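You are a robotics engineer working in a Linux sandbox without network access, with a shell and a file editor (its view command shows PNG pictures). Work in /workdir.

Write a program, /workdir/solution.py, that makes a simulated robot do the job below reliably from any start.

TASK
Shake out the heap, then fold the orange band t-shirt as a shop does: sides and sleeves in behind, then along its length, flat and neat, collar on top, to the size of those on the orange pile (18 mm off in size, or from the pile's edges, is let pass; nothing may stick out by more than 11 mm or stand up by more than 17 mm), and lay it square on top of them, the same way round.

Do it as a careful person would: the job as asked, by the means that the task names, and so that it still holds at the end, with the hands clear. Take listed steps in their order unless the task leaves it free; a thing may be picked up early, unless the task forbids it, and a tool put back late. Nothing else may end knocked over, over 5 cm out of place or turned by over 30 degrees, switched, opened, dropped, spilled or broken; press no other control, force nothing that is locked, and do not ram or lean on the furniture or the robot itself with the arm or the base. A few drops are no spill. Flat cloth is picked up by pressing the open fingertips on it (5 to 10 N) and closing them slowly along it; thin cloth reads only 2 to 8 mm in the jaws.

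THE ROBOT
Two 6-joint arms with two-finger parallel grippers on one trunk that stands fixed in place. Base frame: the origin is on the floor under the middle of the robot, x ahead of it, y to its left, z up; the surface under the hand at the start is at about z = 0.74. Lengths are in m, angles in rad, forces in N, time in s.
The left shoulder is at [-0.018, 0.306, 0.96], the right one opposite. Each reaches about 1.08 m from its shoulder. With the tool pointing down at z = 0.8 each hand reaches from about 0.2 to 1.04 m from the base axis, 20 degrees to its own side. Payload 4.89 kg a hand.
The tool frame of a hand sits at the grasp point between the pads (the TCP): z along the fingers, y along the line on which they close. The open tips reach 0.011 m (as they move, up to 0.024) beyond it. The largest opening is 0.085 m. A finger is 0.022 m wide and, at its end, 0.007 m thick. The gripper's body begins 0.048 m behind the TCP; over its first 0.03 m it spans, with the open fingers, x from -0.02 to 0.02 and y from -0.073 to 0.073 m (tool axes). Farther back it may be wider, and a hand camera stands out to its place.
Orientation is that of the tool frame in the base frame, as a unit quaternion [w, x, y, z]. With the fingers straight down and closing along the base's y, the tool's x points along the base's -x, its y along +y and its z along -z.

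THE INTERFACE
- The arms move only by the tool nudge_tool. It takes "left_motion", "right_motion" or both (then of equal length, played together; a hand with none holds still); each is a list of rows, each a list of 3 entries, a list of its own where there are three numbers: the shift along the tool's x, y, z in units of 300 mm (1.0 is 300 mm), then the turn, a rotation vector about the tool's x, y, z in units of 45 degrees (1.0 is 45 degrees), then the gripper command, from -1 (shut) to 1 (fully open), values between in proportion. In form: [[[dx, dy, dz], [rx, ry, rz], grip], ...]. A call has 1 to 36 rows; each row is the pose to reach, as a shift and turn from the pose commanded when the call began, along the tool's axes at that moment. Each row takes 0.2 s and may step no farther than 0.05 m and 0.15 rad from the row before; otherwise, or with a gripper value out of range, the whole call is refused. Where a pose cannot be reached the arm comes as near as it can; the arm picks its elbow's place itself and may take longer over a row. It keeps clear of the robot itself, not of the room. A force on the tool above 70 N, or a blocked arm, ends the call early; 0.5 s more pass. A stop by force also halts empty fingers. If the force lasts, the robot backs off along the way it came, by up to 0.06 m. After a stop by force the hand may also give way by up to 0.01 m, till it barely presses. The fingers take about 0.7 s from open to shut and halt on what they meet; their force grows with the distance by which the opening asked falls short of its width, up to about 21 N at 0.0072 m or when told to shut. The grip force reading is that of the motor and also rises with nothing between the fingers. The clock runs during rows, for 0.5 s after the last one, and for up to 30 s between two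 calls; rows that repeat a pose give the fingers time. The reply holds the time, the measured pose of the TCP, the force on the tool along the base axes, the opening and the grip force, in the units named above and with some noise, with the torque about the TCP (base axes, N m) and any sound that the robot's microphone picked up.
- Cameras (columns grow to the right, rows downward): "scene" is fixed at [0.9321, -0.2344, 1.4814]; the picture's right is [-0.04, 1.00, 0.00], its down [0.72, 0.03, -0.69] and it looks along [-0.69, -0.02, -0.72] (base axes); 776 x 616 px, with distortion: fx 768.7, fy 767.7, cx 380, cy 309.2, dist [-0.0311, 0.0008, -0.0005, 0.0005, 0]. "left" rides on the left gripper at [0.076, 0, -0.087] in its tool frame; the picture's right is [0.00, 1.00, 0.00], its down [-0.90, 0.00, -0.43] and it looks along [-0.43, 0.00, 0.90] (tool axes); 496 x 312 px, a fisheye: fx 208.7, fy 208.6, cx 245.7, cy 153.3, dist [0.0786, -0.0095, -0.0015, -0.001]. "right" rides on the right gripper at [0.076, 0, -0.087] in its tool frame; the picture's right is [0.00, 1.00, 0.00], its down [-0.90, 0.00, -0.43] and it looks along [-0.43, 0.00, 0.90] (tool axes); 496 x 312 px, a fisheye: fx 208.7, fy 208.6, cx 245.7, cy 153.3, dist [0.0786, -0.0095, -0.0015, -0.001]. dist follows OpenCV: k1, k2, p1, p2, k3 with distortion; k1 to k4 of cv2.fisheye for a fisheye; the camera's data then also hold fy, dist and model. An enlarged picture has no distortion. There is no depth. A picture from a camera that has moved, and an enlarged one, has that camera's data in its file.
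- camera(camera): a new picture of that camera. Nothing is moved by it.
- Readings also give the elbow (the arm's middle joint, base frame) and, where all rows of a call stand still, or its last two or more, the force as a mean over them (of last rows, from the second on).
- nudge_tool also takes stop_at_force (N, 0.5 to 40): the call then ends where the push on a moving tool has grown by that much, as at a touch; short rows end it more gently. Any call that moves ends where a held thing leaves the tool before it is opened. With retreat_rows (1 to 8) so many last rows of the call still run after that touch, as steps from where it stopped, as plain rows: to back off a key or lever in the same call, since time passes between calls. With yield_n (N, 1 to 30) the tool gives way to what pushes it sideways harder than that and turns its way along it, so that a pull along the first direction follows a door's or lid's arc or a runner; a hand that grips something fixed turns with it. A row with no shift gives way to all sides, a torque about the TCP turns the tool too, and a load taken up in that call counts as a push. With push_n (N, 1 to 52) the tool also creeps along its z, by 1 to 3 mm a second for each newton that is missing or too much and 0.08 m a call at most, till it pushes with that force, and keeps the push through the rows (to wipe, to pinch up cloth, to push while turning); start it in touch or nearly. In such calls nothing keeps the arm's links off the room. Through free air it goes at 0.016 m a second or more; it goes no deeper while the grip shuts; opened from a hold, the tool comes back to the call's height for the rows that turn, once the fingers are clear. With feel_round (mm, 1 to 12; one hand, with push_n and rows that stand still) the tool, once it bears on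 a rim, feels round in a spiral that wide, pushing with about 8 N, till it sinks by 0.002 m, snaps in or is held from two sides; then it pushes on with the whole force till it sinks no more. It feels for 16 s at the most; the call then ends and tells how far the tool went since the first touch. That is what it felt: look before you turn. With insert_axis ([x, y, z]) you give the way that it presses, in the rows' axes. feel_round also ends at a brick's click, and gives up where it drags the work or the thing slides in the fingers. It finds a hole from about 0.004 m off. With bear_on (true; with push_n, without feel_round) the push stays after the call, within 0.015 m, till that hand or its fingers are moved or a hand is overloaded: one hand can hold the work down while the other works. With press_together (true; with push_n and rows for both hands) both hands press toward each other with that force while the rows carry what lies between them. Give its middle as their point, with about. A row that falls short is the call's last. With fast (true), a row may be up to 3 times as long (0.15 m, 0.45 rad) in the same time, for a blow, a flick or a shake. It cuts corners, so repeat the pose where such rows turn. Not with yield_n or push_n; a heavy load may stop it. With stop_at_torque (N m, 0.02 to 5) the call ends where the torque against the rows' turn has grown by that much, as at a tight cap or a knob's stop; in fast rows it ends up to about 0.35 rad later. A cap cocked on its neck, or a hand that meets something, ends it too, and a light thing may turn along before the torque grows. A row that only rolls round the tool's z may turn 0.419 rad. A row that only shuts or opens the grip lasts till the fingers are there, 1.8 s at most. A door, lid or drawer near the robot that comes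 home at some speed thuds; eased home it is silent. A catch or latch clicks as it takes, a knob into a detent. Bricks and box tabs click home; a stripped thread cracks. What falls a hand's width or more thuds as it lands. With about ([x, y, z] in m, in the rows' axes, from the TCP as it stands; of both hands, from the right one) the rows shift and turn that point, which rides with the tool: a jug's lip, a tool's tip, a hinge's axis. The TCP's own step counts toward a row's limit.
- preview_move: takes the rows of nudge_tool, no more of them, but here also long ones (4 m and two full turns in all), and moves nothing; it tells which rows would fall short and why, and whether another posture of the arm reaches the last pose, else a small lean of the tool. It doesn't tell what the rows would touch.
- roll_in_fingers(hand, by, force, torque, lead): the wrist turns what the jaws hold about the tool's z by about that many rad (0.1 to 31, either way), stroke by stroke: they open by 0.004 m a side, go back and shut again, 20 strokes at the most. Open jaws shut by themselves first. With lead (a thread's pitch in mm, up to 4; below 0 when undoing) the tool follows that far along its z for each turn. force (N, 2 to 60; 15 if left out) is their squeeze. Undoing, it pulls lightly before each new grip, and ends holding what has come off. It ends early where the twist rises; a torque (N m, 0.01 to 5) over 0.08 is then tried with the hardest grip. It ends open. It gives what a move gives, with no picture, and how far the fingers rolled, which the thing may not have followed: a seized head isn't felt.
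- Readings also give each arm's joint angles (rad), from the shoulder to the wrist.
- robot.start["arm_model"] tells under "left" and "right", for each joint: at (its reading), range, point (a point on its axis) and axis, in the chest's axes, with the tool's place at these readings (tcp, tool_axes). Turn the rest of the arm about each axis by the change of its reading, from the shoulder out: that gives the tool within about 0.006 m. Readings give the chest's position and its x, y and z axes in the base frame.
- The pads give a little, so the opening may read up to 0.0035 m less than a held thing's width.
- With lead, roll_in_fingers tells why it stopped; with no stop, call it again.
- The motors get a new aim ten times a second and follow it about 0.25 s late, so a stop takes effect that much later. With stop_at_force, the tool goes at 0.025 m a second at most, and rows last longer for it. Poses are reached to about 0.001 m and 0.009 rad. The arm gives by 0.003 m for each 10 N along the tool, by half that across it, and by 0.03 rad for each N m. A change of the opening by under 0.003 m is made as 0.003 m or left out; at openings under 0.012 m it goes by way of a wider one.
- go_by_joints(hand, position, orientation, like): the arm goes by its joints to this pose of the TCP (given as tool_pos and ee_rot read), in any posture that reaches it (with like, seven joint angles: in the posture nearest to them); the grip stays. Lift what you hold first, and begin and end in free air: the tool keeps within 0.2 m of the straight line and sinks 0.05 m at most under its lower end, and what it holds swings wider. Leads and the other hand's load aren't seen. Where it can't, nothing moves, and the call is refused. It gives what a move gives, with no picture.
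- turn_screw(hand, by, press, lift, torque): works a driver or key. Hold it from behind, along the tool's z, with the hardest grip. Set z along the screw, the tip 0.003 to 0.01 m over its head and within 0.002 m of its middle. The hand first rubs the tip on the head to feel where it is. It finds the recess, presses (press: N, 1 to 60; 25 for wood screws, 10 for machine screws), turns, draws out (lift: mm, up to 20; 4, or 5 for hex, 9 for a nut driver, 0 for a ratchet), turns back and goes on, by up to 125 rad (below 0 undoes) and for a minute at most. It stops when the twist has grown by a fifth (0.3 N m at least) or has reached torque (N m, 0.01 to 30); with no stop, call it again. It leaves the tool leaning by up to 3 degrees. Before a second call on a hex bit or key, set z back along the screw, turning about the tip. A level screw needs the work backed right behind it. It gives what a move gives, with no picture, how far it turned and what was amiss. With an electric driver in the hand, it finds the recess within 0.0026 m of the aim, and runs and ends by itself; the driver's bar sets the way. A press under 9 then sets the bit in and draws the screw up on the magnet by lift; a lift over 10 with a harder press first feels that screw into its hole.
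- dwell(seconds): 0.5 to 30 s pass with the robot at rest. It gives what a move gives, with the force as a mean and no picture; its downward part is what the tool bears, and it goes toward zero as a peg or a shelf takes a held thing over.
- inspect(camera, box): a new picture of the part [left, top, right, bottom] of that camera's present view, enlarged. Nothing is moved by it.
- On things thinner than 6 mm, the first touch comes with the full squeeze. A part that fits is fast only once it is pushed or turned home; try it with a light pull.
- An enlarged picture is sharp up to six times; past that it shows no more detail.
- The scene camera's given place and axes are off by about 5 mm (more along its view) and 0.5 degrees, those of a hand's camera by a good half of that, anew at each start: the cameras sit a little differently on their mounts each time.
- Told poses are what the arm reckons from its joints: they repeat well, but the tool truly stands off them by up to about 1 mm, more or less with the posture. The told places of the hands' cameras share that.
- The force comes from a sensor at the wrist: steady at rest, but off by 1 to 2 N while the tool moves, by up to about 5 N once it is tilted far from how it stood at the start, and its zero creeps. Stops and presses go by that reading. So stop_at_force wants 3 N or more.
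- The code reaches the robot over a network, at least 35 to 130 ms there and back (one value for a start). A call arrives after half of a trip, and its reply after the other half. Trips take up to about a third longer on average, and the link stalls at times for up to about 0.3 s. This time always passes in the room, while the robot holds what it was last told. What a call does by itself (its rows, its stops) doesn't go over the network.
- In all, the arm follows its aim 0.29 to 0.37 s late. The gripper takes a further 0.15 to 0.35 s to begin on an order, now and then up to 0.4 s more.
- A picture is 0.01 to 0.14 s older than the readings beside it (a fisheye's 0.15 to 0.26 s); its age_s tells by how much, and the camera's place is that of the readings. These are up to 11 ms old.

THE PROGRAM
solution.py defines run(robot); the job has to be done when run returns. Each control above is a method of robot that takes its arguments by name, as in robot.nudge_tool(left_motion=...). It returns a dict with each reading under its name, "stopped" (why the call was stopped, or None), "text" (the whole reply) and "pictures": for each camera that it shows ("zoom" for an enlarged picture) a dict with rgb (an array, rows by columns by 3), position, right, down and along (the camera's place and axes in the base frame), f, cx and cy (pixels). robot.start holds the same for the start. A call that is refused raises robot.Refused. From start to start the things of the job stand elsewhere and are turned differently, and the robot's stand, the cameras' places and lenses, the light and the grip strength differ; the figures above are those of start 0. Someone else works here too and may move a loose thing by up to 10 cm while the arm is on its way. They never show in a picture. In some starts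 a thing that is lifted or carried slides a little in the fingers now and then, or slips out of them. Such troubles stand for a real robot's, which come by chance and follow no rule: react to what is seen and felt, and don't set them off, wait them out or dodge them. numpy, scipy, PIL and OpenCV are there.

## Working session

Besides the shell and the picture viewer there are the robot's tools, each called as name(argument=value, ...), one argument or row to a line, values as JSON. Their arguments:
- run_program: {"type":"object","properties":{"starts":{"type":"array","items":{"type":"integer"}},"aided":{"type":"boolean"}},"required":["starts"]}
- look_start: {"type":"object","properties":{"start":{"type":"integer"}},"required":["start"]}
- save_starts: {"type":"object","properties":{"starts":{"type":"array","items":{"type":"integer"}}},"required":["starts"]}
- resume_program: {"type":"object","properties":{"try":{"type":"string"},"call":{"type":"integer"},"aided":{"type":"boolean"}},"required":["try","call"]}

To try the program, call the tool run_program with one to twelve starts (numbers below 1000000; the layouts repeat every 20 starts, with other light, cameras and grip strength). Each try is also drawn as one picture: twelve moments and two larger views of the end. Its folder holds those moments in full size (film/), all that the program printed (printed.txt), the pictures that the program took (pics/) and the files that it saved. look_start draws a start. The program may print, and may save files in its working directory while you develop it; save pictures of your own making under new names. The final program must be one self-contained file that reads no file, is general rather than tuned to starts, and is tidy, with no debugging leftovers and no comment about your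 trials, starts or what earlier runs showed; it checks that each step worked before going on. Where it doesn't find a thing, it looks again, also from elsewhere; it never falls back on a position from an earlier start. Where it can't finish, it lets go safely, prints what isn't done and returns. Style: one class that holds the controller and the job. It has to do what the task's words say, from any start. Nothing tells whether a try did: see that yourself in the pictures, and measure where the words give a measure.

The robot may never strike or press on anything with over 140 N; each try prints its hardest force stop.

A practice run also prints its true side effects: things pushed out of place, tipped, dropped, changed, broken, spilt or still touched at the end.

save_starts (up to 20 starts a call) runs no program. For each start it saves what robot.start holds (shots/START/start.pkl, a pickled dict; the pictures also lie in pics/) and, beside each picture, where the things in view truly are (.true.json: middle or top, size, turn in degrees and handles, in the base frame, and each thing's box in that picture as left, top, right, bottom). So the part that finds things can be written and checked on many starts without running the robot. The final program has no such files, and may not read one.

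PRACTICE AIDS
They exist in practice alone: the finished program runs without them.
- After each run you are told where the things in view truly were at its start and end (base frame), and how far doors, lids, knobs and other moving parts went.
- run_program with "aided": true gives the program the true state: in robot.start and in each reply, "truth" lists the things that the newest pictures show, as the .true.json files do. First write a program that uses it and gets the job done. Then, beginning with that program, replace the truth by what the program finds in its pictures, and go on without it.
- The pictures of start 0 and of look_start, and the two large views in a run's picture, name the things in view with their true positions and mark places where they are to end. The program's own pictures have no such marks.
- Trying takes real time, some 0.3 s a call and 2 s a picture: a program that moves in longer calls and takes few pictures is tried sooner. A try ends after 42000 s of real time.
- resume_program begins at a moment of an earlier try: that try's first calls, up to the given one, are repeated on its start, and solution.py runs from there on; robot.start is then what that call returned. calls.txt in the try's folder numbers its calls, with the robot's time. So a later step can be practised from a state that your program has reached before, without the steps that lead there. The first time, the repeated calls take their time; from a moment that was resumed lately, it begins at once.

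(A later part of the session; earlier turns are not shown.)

View /workdir/dev/o.png

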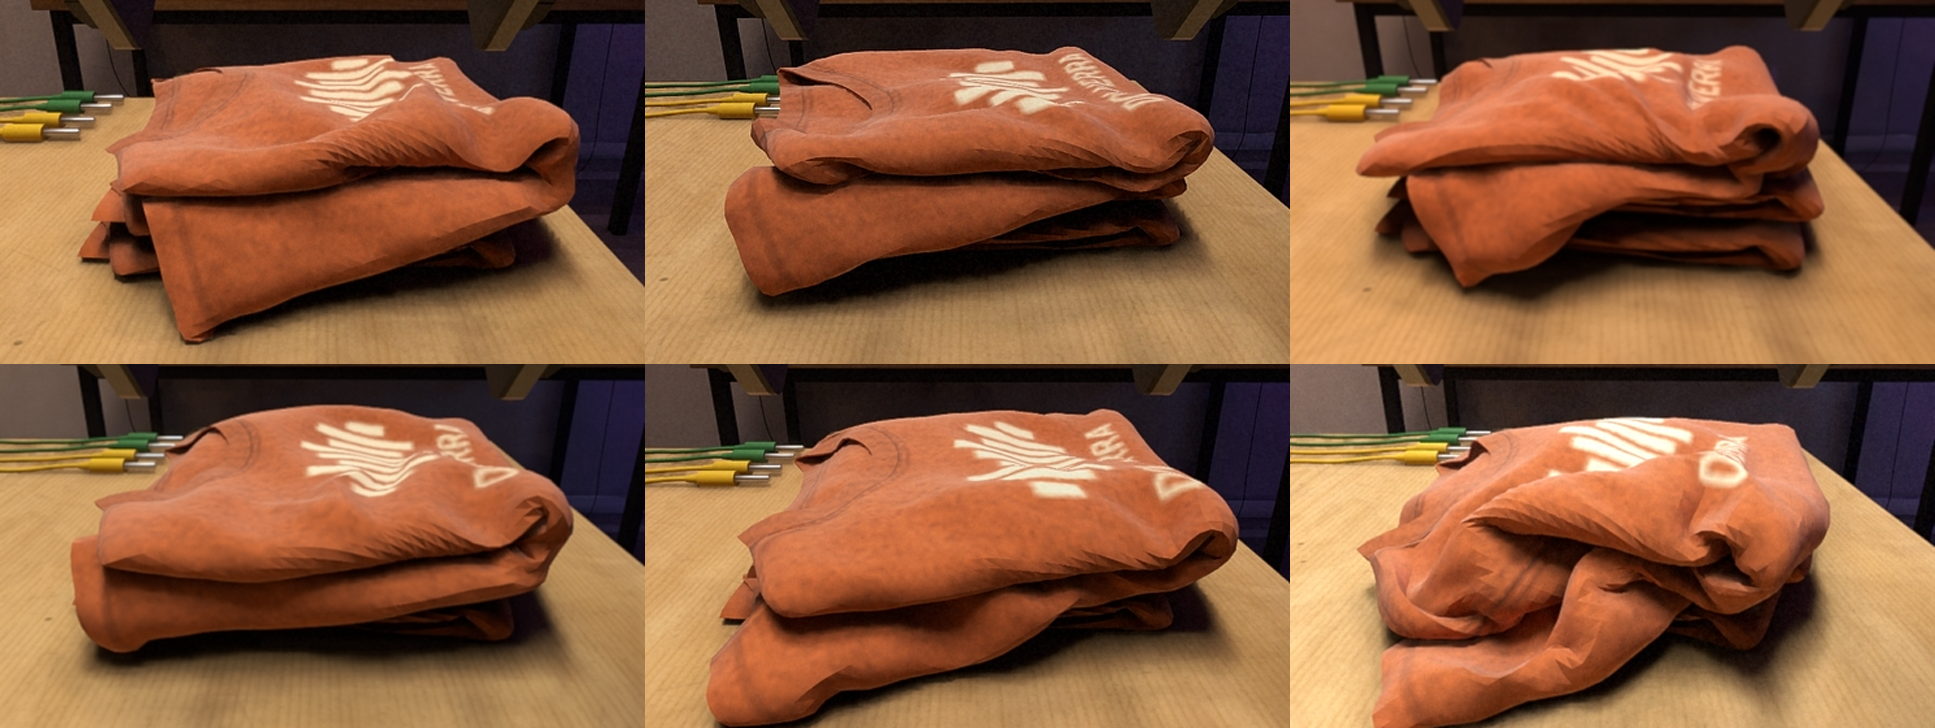

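View /workdir/runs/012_start330/film.png

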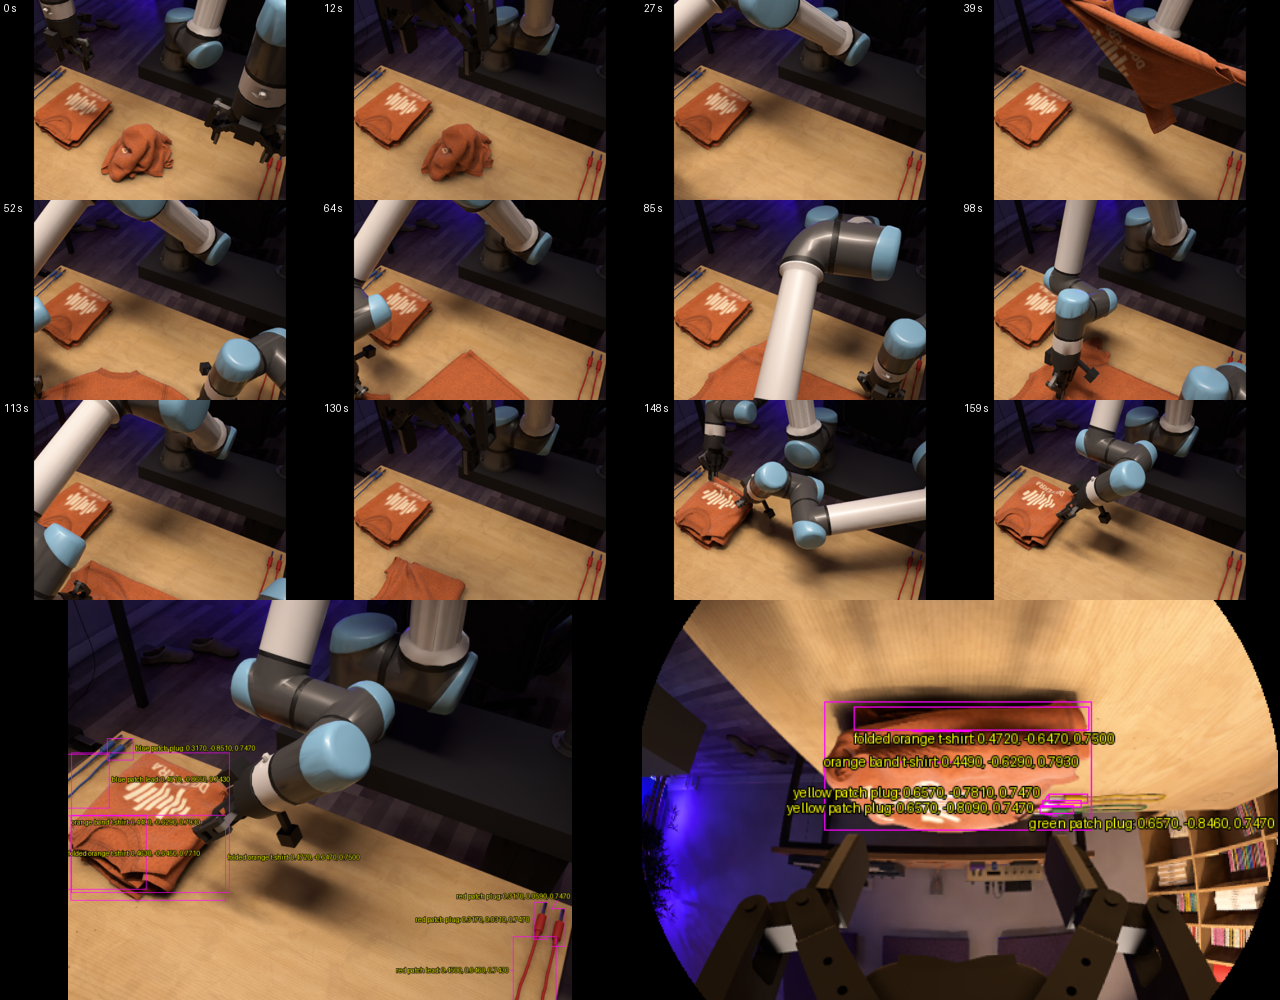

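```bash
cd /workdir && wc -l dev/*.py
```

```text
   146 dev/base.py
    21 dev/crop.py
    23 dev/d9.py
    20 dev/data.py
    13 dev/e1.py
    11 dev/e2.py
    87 dev/e3.py
   214 dev/e4.py
    32 dev/geo.py
    39 dev/kin.py
    26 dev/lay.py
   958 dev/main.py
   791 dev/main_009.py
    76 dev/mock.py
    65 dev/mock0.py
    12 dev/p1.py
    17 dev/p2.py
    16 dev/sheet.py
    12 dev/sheet2.py
    18 dev/t1.py
    11 dev/t10.py
    13 dev/t11.py
    12 dev/t12.py
    16 dev/t13.py
    15 dev/t14.py
    10 dev/t2.py
    18 dev/t3.py
    13 dev/t4.py
     8 dev/t5.py
    19 dev/t6.py
    13 dev/t7.py
    22 dev/t8.py
    22 dev/t9.py
    43 dev/tf.py
    43 dev/tf2.py
    15 dev/th.py
     8 dev/tile.py
    12 dev/tp.py
    14 dev/ts.py
    31 dev/tv.py
     3 dev/v1.py
    85 dev/wrap.py
  3043 total
```

```bash
cd /workdir && sed -n 1,420p dev/main.py
```

```text
"""Shakes out a heaped t-shirt, folds it as a shop does and lays it on the pile of folded ones.

Lengths are in m and angles in degrees. Heights count from the table top. On the shirt, v runs from
the middle of the hem to the collar and u across, to the left of v.
"""
import time
from collections import namedtuple

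import cv2
import numpy as np
from scipy.spatial import cKDTree
from scipy.spatial.distance import cdist
from scipy.spatial.transform import Rotation

# The robot
SIGN = {"left": 1, "right": -1}
SHOULDER = {hand: np.array([0.06, 0.42 * sign, 0.96]) for hand, sign in SIGN.items()}
UPPER_ARM, FOREARM = 0.425, 0.392
LEAST_STRETCH, MOST_STRETCH = 0.17, 0.812
WIDE_OPEN = 0.085
CAMERA_PLACE = np.array([0.076, 0.0, -0.087])
CAMERA_AXES = np.array([[0.0, 1.0, 0.0], [-0.903, 0.0, -0.43], [-0.43, 0.0, 0.903]])
QUICK, BRISK, STEADY, GENTLE = 0.12, 0.09, 0.06, 0.03  # travel in one row
TIME_ALLOWED = 30000

# An arm counts as a string of balls along its links: their shares in each joint, and their radii
BALLS = np.vstack([np.linspace(np.eye(9)[link], np.eye(9)[link + 1], count + 1)[1:]
                   for link, count in enumerate((2, 9, 3, 9, 2, 2, 4, 1))])
BALL_RADII = BALLS @ (0.065, 0.097, 0.123, 0.07, 0.05, 0.064, 0.051, 0.04, 0.02)

# The table, and the map that pictures are redrawn to
TABLE = 0.74
PILE_TOP = 0.041
MAP_CORNER = np.array([0.2, -1.0])
MAP_CELL = 0.002
MAP_SIZE = (600, 500)
VIEWPOINTS = ((0.66, -0.26), (0.52, -0.15), (0.8, -0.5), (0.5, -0.5))

# The shirt
HEM_CORNER = np.array([0.172, 0.0])
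HALF_SHIRT = np.array([HEM_CORNER, (0.175, 0.278), (0.212, 0.264), (0.269, 0.355),
                       (0.15, 0.436), (0.056, 0.48), (0.03, 0.463)])
SHIRT = np.vstack([HALF_SHIRT, HALF_SHIRT[::-1] * (-1, 1)])
LOWER_BODY = np.array([(0.174, 0.23), HEM_CORNER, HEM_CORNER * (-1, 1), (-0.174, 0.23)])

Pose = namedtuple("Pose", "place axes gap")
Frame = namedtuple("Frame", "origin heading")
Patch = namedtuple("Patch", "points rim printed")
Tip = namedtuple("Tip", "place outward")
Grab = namedtuple("Grab", "anchor outward yaw lean gap step")


class Setback(Exception):
    """A step went wrong in such a way that the shirt has to be shaken out anew."""


class Missed(Setback):
    """A pinch came up empty; the shirt still lies as it did."""


# ---------------------------------------------------------------- geometry

def length(vector):
    return np.linalg.norm(vector, axis=-1)


def unit(vector):
    return np.asarray(vector, float) / (length(vector) + 1e-12)


def direction(heading):
    return np.array([np.cos(np.radians(heading)), np.sin(np.radians(heading))])


def heading_of(vector):
    return np.degrees(np.arctan2(vector[1], vector[0]))


def nearest_angle(angle, to, period=360):
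    return (angle - to + period / 2) % period - period / 2 + to


def frame_axes(frame):
    return np.array([direction(frame.heading + 90), direction(frame.heading)])


def to_world(frame, points):
    return frame.origin + np.asarray(points) @ frame_axes(frame)


def to_local(frame, points):
    return (points - frame.origin) @ frame_axes(frame).T


def along_line(corners, step=0.008):
    return np.vstack([np.linspace(a, b, max(1, int(length(b - a) / step)), endpoint=False)
                      for a, b in zip(corners, corners[1:])])


def outline(width=np.inf, sides=(1, -1)):
    """Points round the flat shirt, with the given sides folded in to this width."""
    points = along_line(np.vstack([SHIRT, SHIRT[:1]]))
    points[:, 0] = np.clip(points[:, 0], -width / 2 if -1 in sides else -1, width / 2 if 1 in sides else 1)
    return points


def fit(model, rim, frame, scales=(0.02, 0.012, 0.008, 0.005, 0.005), rounds=4):
    """Slides and turns the model's points onto the rim. Gives their frame and how far each is off."""
    tree = cKDTree(rim)
    for scale in np.repeat(scales, rounds):
        points = to_world(frame, model)
        off, nearest = tree.query(points)
        weights = 1 / (1 + (off / scale) ** 2)
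        middle = np.average(points, 0, weights)
        arm, pull = points - middle, rim[nearest] - points
        turn = weights @ (arm[:, 0] * pull[:, 1] - arm[:, 1] * pull[:, 0]) / (weights @ length(arm) ** 2)
        swing = turn * np.array([-1, 1]) * (frame.origin - middle)[::-1]
        frame = Frame(frame.origin + swing + np.average(pull, 0, weights), frame.heading + np.degrees(turn))
    return frame, tree.query(to_world(frame, model))[0]


def fit_box(rim, heading):
    """The frame in the middle of a folded shirt, turned to its straight sides, and its width and length."""
    frame = Frame(rim.mean(0), heading)
    for _ in range(4):
        local = to_local(frame, rim)
        low, high = np.percentile(local, (4, 96), axis=0)
        local -= (low + high) / 2
        sides = local[np.abs(local[:, 1]) < 0.36 * (high - low)[1]]
        slope = np.mean([np.polyfit(*sides[sides[:, 0] * side > 0].T[::-1], 1)[0] for side in (1, -1)])
        frame = Frame(to_world(frame, (low + high) / 2), frame.heading + np.degrees(np.arctan(slope)))
    return frame, high - low


# ---------------------------------------------------------------- hand poses

def swing_to(hand, place):
    """The heading of the arm's plane with its wrist over this place."""
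    way = np.subtract(place[:2], SHOULDER[hand][:2])
    return heading_of(way) + SIGN[hand] * np.degrees(np.arcsin(min(1, 0.134 / length(way))))


def arm_joints(hand, pose):
    """The bends of the arm from the shoulder to the wrist, then the gripper's body and its camera."""
    shoulder, fingers = SHOULDER[hand], pose.axes[:, 2]
    wrist = pose.place - 0.242 * fingers
    ahead = np.append(direction(swing_to(hand, wrist)), 0)
    aside = np.array([-ahead[1], ahead[0], 0])
    knuckle = wrist - 0.1 * unit(np.cross(fingers, aside))
    end = knuckle - aside * ((knuckle - shoulder) @ aside)
    span = np.clip(length(end - shoulder), 0.05, MOST_STRETCH)
    rise = (np.arctan2(end[2] - shoulder[2], (end - shoulder) @ ahead)
            + np.arccos((span ** 2 + UPPER_ARM ** 2 - FOREARM ** 2) / (2 * UPPER_ARM * span)))
    elbow = shoulder + UPPER_ARM * (np.cos(rise) * ahead + (0, 0, np.sin(rise)))
    inward = -0.138 * SIGN[hand] * aside
    return np.array([shoulder, shoulder + inward, elbow + inward, elbow, end, knuckle, wrist,
                     pose.place - 0.07 * fingers, pose.place + pose.axes @ CAMERA_PLACE])


def stretch(hand, pose):
    joints = arm_joints(hand, pose)
    return length(joints[4] - joints[0])


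def clearance(poses):
    left, right = (BALLS @ arm_joints(hand, poses[hand]) for hand in SIGN)
    return np.min(cdist(left, right) - BALL_RADII - BALL_RADII[:, None])


def tip_offset(axes, gap):
    """From the TCP to the point between the fingertips, taken at the level of their lowest corner."""
    beyond = 0.024 - 0.057 + np.sqrt(0.057 ** 2 - (gap / 2 - 0.005) ** 2)
    return beyond * axes[:, 2] - (0, 0, (gap / 2 + 0.007) * abs(axes[2, 1]) + 0.011 * abs(axes[2, 0]))


def fingertips(pose):
    """Spot and height of the fingertips."""
    tip = pose.place + tip_offset(pose.axes, pose.gap)
    return tip[:2], tip[2] - TABLE


def leaned(lean):
    return cv2.Rodrigues(np.radians((lean[1], -lean[0], 0.0)))[0]


def pose_at(hand, spot, height, axes, gap):
    """Fingertips over the spot, the tool leaned outward from these axes as far as reach needs."""
    outward, tried = unit(np.subtract(spot, SHOULDER[hand][:2])), []
    for more in range(0, 72, 2):
        turned = leaned(more * outward) @ axes
        pose = Pose(np.array([*spot, TABLE + height]) - tip_offset(turned, gap), turned, gap)
        tried.append((stretch(hand, pose), more, pose))
        if tried[-1][0] < MOST_STRETCH or turned[2, 2] > -0.35:
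            break
    return min(tried)[2]


def kept_apart(poses):
    """The poses of both hands, the nearer one leaned about its fingertips to let the other arm pass."""
    beyond = fingertips(poses["left"])[0][0] - fingertips(poses["right"])[0][0]
    if abs(beyond) < 0.1:
        return poses
    near = "right" if beyond > 0 else "left"
    (spot, height), (_, axes, gap) = fingertips(poses[near]), poses[near]
    flattest = np.cos(np.radians(np.interp(height, (0.01, 0.08, 0.2), (40, 60, 78))))
    options = [poses]
    for more in range(3, 80, 3):
        turned = leaned((0, -SIGN[near] * more)) @ axes
        if clearance(options[-1]) > 0 or -turned[2, 2] < flattest:
            break
        options.append({**poses, near: pose_at(near, spot, height, turned, gap)})
    return max(options, key=clearance) if len(options) > 1 else poses


def hand_pose(hand, spot, height, yaw, lean=(0, 0), gap=0.0):
    """Fingers down but for `lean`, the level direction and angle that they point aside by."""
    upright = Rotation.from_euler("z", yaw, degrees=True).as_matrix() * (-1, 1, -1)
    return pose_at(hand, spot, height, leaned(lean) @ upright, gap)


def turn_between(start, end):
    return Rotation.from_matrix(start.axes.T @ end.axes).as_rotvec()


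def blend(start, end, part):
    turn = Rotation.from_rotvec(part * turn_between(start, end)).as_matrix()
    return Pose(start.place + part * (end.place - start.place), start.axes @ turn,
                start.gap + part * (end.gap - start.gap))


def steps_between(start, end, pace):
    """Evenly spaced poses of both hands, up to and with the last."""
    count = int(np.ceil(max(max(length(end[hand].place - start[hand].place) / pace,
                                length(turn_between(start[hand], end[hand])) / min(0.38, 0.08 + 4 * pace), 1)
                            for hand in SIGN)))
    return [{hand: blend(start[hand], end[hand], (i + 1) / count) for hand in SIGN} for i in range(count)]


def row(start, pose):
    return [((pose.place - start.place) @ start.axes / 0.3).tolist(),
            (turn_between(start, pose) / (np.pi / 4)).tolist(),
            float(np.clip(2 * pose.gap / WIDE_OPEN - 1, -1, 1))]


def grab_at(hand, edge, outward, bite, lean=(0, 0), step=0.0, turn=0):
    """A pinch of so much of this edge. The hand's yaw leaves room for the turn that is to follow.

    One finger presses on the cloth at the anchor, `step` higher than the other on a thick fold.
    """
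    yaw = nearest_angle(heading_of(outward) - 90, swing_to(hand, edge) - np.clip(turn / 2, -78, 78), 180)
    return Grab(edge - bite * outward, outward, yaw, np.array(lean, float), bite + 0.016, step)


def pinch_pose(hand, grab, height, shut=0.0):
    gap = grab.gap * (1 - shut)
    inward = max(5, np.degrees(np.arctan(grab.step / (gap + 0.014))))
    spot = grab.anchor + (gap / 2 + 0.004 * shut) * grab.outward
    return hand_pose(hand, spot, height, grab.yaw, grab.lean - inward * grab.outward, gap)


def plan_grabs(tips, turn=0, way=None):
    """Pinches of these tips, closing along `way` or as nearly so as the arms allow; None if there are none."""
    options = sorted(((swivel, slant) for swivel in range(-90, 91, 15) for slant in range(-32, 33, 8)),
                     key=lambda option: abs(option[0]) + 2 * abs(option[1]))
    grabs, poses = {}, {}
    for hand in sorted(tips, key=lambda hand: -tips[hand].place[0]):
        place, outward = tips[hand]
        for swivel, slant in options:
            heading = heading_of(outward if way is None else way) + swivel
            closing = direction(heading)
            if closing @ outward < -0.01:
                continue
            grabs[hand] = grab_at(hand, place - 0.022 * outward + 0.02 * closing, closing, 0.028,
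                                  slant * direction(heading + 90), turn=turn)
            pose = poses[hand] = pinch_pose(hand, grabs[hand], 0.0)
            if (0.03 < -pose.axes[:2, 2] @ closing < 0.16 and pose.axes[2, 2] < -0.82
                    and LEAST_STRETCH < stretch(hand, pose) and (len(poses) < 2 or clearance(poses) > 0)):
                break
        else:
            return None
    return grabs


# ---------------------------------------------------------------- pictures

def top_view(picture, height):
    """The picture redrawn as a map of the level plane at this height."""
    lens = np.array([[picture["f"], 0, picture["cx"]], [0, picture["f"], picture["cy"]], [0, 0, 1]])
    axes = np.array([picture["right"], picture["down"], picture["along"]])
    corner = np.array([*MAP_CORNER, TABLE + height]) - picture["position"]
    plane = np.column_stack([(0, MAP_CELL, 0), (MAP_CELL, 0, 0), corner])
    return cv2.warpPerspective(picture["rgb"], lens @ axes @ plane, MAP_SIZE,
                               flags=cv2.INTER_LINEAR | cv2.WARP_INVERSE_MAP)


def disk(radius):
    return cv2.getStructuringElement(cv2.MORPH_ELLIPSE, (2 * round(radius / MAP_CELL) + 1,) * 2)


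def filled(points):
    """Map mask of the convex hull of these places."""
    cells = np.round((points - MAP_CORNER) / MAP_CELL).astype(np.int32)[:, ::-1].copy()
    return cv2.fillConvexPoly(np.zeros(MAP_SIZE[::-1], np.uint8), cv2.convexHull(cells), 1)


def places(mask):
    return MAP_CORNER + MAP_CELL * np.argwhere(mask)


def area(patch):
    return len(patch.points) * MAP_CELL ** 2


def enclosing(patch):
    """Middle and radius of the smallest circle round a patch."""
    return cv2.minEnclosingCircle(patch.rim.astype(np.float32))


def cloth_patches(image, hidden=None):
    """The orange patches on the table, the largest first. Colours are judged against the wood's."""
    red, green, blue = cv2.split(cv2.GaussianBlur(image.astype(np.float32), (0, 0), 0.7) + 1)
    green, blue = np.log(green / red), np.log(blue / red)
    wood = (red > 70) & (green > -0.48) & (green < -0.1) & (blue < -0.25)
    if wood.sum() < 500:
        return []
    green, blue = green - np.median(green[wood]), blue - np.median(blue[wood])
    wood = (red > 0.3 * np.median(red[wood])) & (np.abs(green) < 0.12) & (np.abs(blue) < 0.25)
    orange = (red > 25) & (green < -0.21) & (green > -0.8) & (blue < -0.12)
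    bright = (orange & (red > 0.4 * np.median(red[wood]))) | wood
    _, labels, stats, _ = cv2.connectedComponentsWithStats(
        cv2.morphologyEx(bright.astype(np.uint8), cv2.MORPH_OPEN, disk(0.006)))
    table = filled(places((labels == 1 + np.argmax(stats[1:, cv2.CC_STAT_AREA])) & wood)) > 0
    orange &= table
    if hidden is not None:
        orange &= hidden == 0
    pale = (blue > 0.05) & (green > -0.1)
    inked = (green < -0.1) | (pale & (blue > 0.15) & (red > 0.92 * np.median(red[wood])))
    near = cv2.dilate(cv2.morphologyEx(orange.astype(np.uint8), cv2.MORPH_OPEN, disk(0.008)), disk(0.024))
    mask = cv2.morphologyEx(orange * near, cv2.MORPH_CLOSE, disk(0.008))
    mask = cv2.morphologyEx(mask | (inked * cv2.morphologyEx(mask, cv2.MORPH_CLOSE, disk(0.03))), cv2.MORPH_CLOSE, disk(0.008))
    patches = []
    for contour in cv2.findContours(cv2.morphologyEx(mask, cv2.MORPH_OPEN, disk(0.004)),
                                    cv2.RETR_EXTERNAL, cv2.CHAIN_APPROX_NONE)[0]:
        if cv2.contourArea(contour) * MAP_CELL ** 2 > 0.01:
            inside = cv2.drawContours(np.zeros_like(mask), [contour], 0, 1, cv2.FILLED) > 0
            patches.append(Patch(places(inside), MAP_CORNER + MAP_CELL * contour[:, 0, ::-1], places(inside & pale)))
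    return sorted(patches, key=area, reverse=True)


def corners_of(patch, radius=0.04):
    """The tips of a patch, the sharpest first."""
    hull = cv2.convexHull(patch.rim.astype(np.float32))
    rim = np.array([place for place in patch.rim if cv2.pointPolygonTest(hull, tuple(place), True) < 0.004])
    tree = cKDTree(patch.points[::3])
    around = tree.query_ball_point(rim, radius)
    share = np.array([len(near) for near in around]) * 3 * MAP_CELL ** 2 / (np.pi * radius ** 2)
    tips = []
    for i in np.argsort(share):
        if (share[i] < 0.4 or not tips) and all(length(rim[i] - place) > 0.05 for place, _ in tips):
            tips.append(Tip(rim[i], unit(rim[i] - tree.data[around[i]].mean(0))))
    return tips


def loose_end(patch):
    """The tab that pokes out most clearly between two notches of the rim; likely a cuff or a corner."""
    before, after = patch.rim - np.roll(patch.rim, 7, 0), np.roll(patch.rim, -7, 0) - patch.rim
    bend = np.arctan2(before[:, 0] * after[:, 1] - before[:, 1] * after[:, 0], np.sum(before * after, 1))
    bend *= np.sign(bend.sum())
    notches = [np.max([-np.roll(bend, side * cells) for cells in range(20)], 0) for side in (1, -1)]
    place = patch.rim[np.argmax(np.minimum(bend, 2 * np.minimum(*notches)))]
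    return Tip(place, unit(place - patch.points[length(patch.points - place) < 0.04].mean(0)))


def nearest_tips(tips, marks, within):
    """The tips at these two places, or None."""
    found = [min(tips, key=lambda tip: length(tip.place - mark)) for mark in marks]
    return found if all(length(tip.place - mark) < within for tip, mark in zip(found, marks)) else None


def draped_shirt(patch, held):
    """A shirt laid down from two hands lies folded along the line between them.

    Finds the line on the shirt that gives this patch, and so where the points of SHIRT lie; or None.
    """
    middle = np.mean(held, 0)
    frame = Frame(middle, nearest_angle(heading_of(held[0] - held[1]) + 90,
                                        heading_of(patch.points.mean(0) - middle), 180))
    u, v = to_local(frame, patch.rim).T
    low, high = u[v < 0.05].min(initial=0), u[v < 0.05].max(initial=0)
    frame = frame._replace(origin=to_world(frame, ((low + high) / 2, 0)))

    def drawn(*shapes):
        mask = np.zeros((100, 140), np.uint8)
        for shape in shapes:
            cv2.fillPoly(mask, [np.round((shape + (0.35, 0)) / 0.005).astype(np.int32)], 1)
        return mask

    seen, best, found = drawn(to_local(frame, patch.rim)), 0.84, None
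    ring = along_line(np.vstack([SHIRT, SHIRT[:1]]), 0.02)
    for a in ring[ring[:, 0] >= 0]:
        for b in ring[np.abs(length(ring - a) - max(0.2, high - low - 0.025)) < 0.05]:
            shape = to_local(Frame((a + b) / 2, heading_of(a - b) - 90), SHIRT) * ((high - low) / length(a - b), 0.92)
            mask = drawn(shape, shape * (1, -1))
            overlap = np.sum(mask & seen) / np.sum(mask | seen)
            if overlap > best:
                best, found = overlap, to_world(frame, np.column_stack([shape[:, 0], np.abs(shape[:, 1])]))
    return found


def find_hem(patch):
    """The shirt's frame if its hem and lower sides lie open, else None. Wrinkles may narrow it a little."""
    best, frame = 0.68, None
    for heading in range(0, 360, 15):
        axes = frame_axes(Frame(0, heading))
        u, v = axes @ patch.points[::10].T
        hem = np.percentile(v, 1)
        start = Frame((np.median(u[v < hem + 0.2]), hem) @ axes, heading)
        for narrowed in (1, 0.93):
            model = along_line(LOWER_BODY * (narrowed, 1), 0.012)
            found, off = fit(model, patch.rim, start, rounds=2)
```

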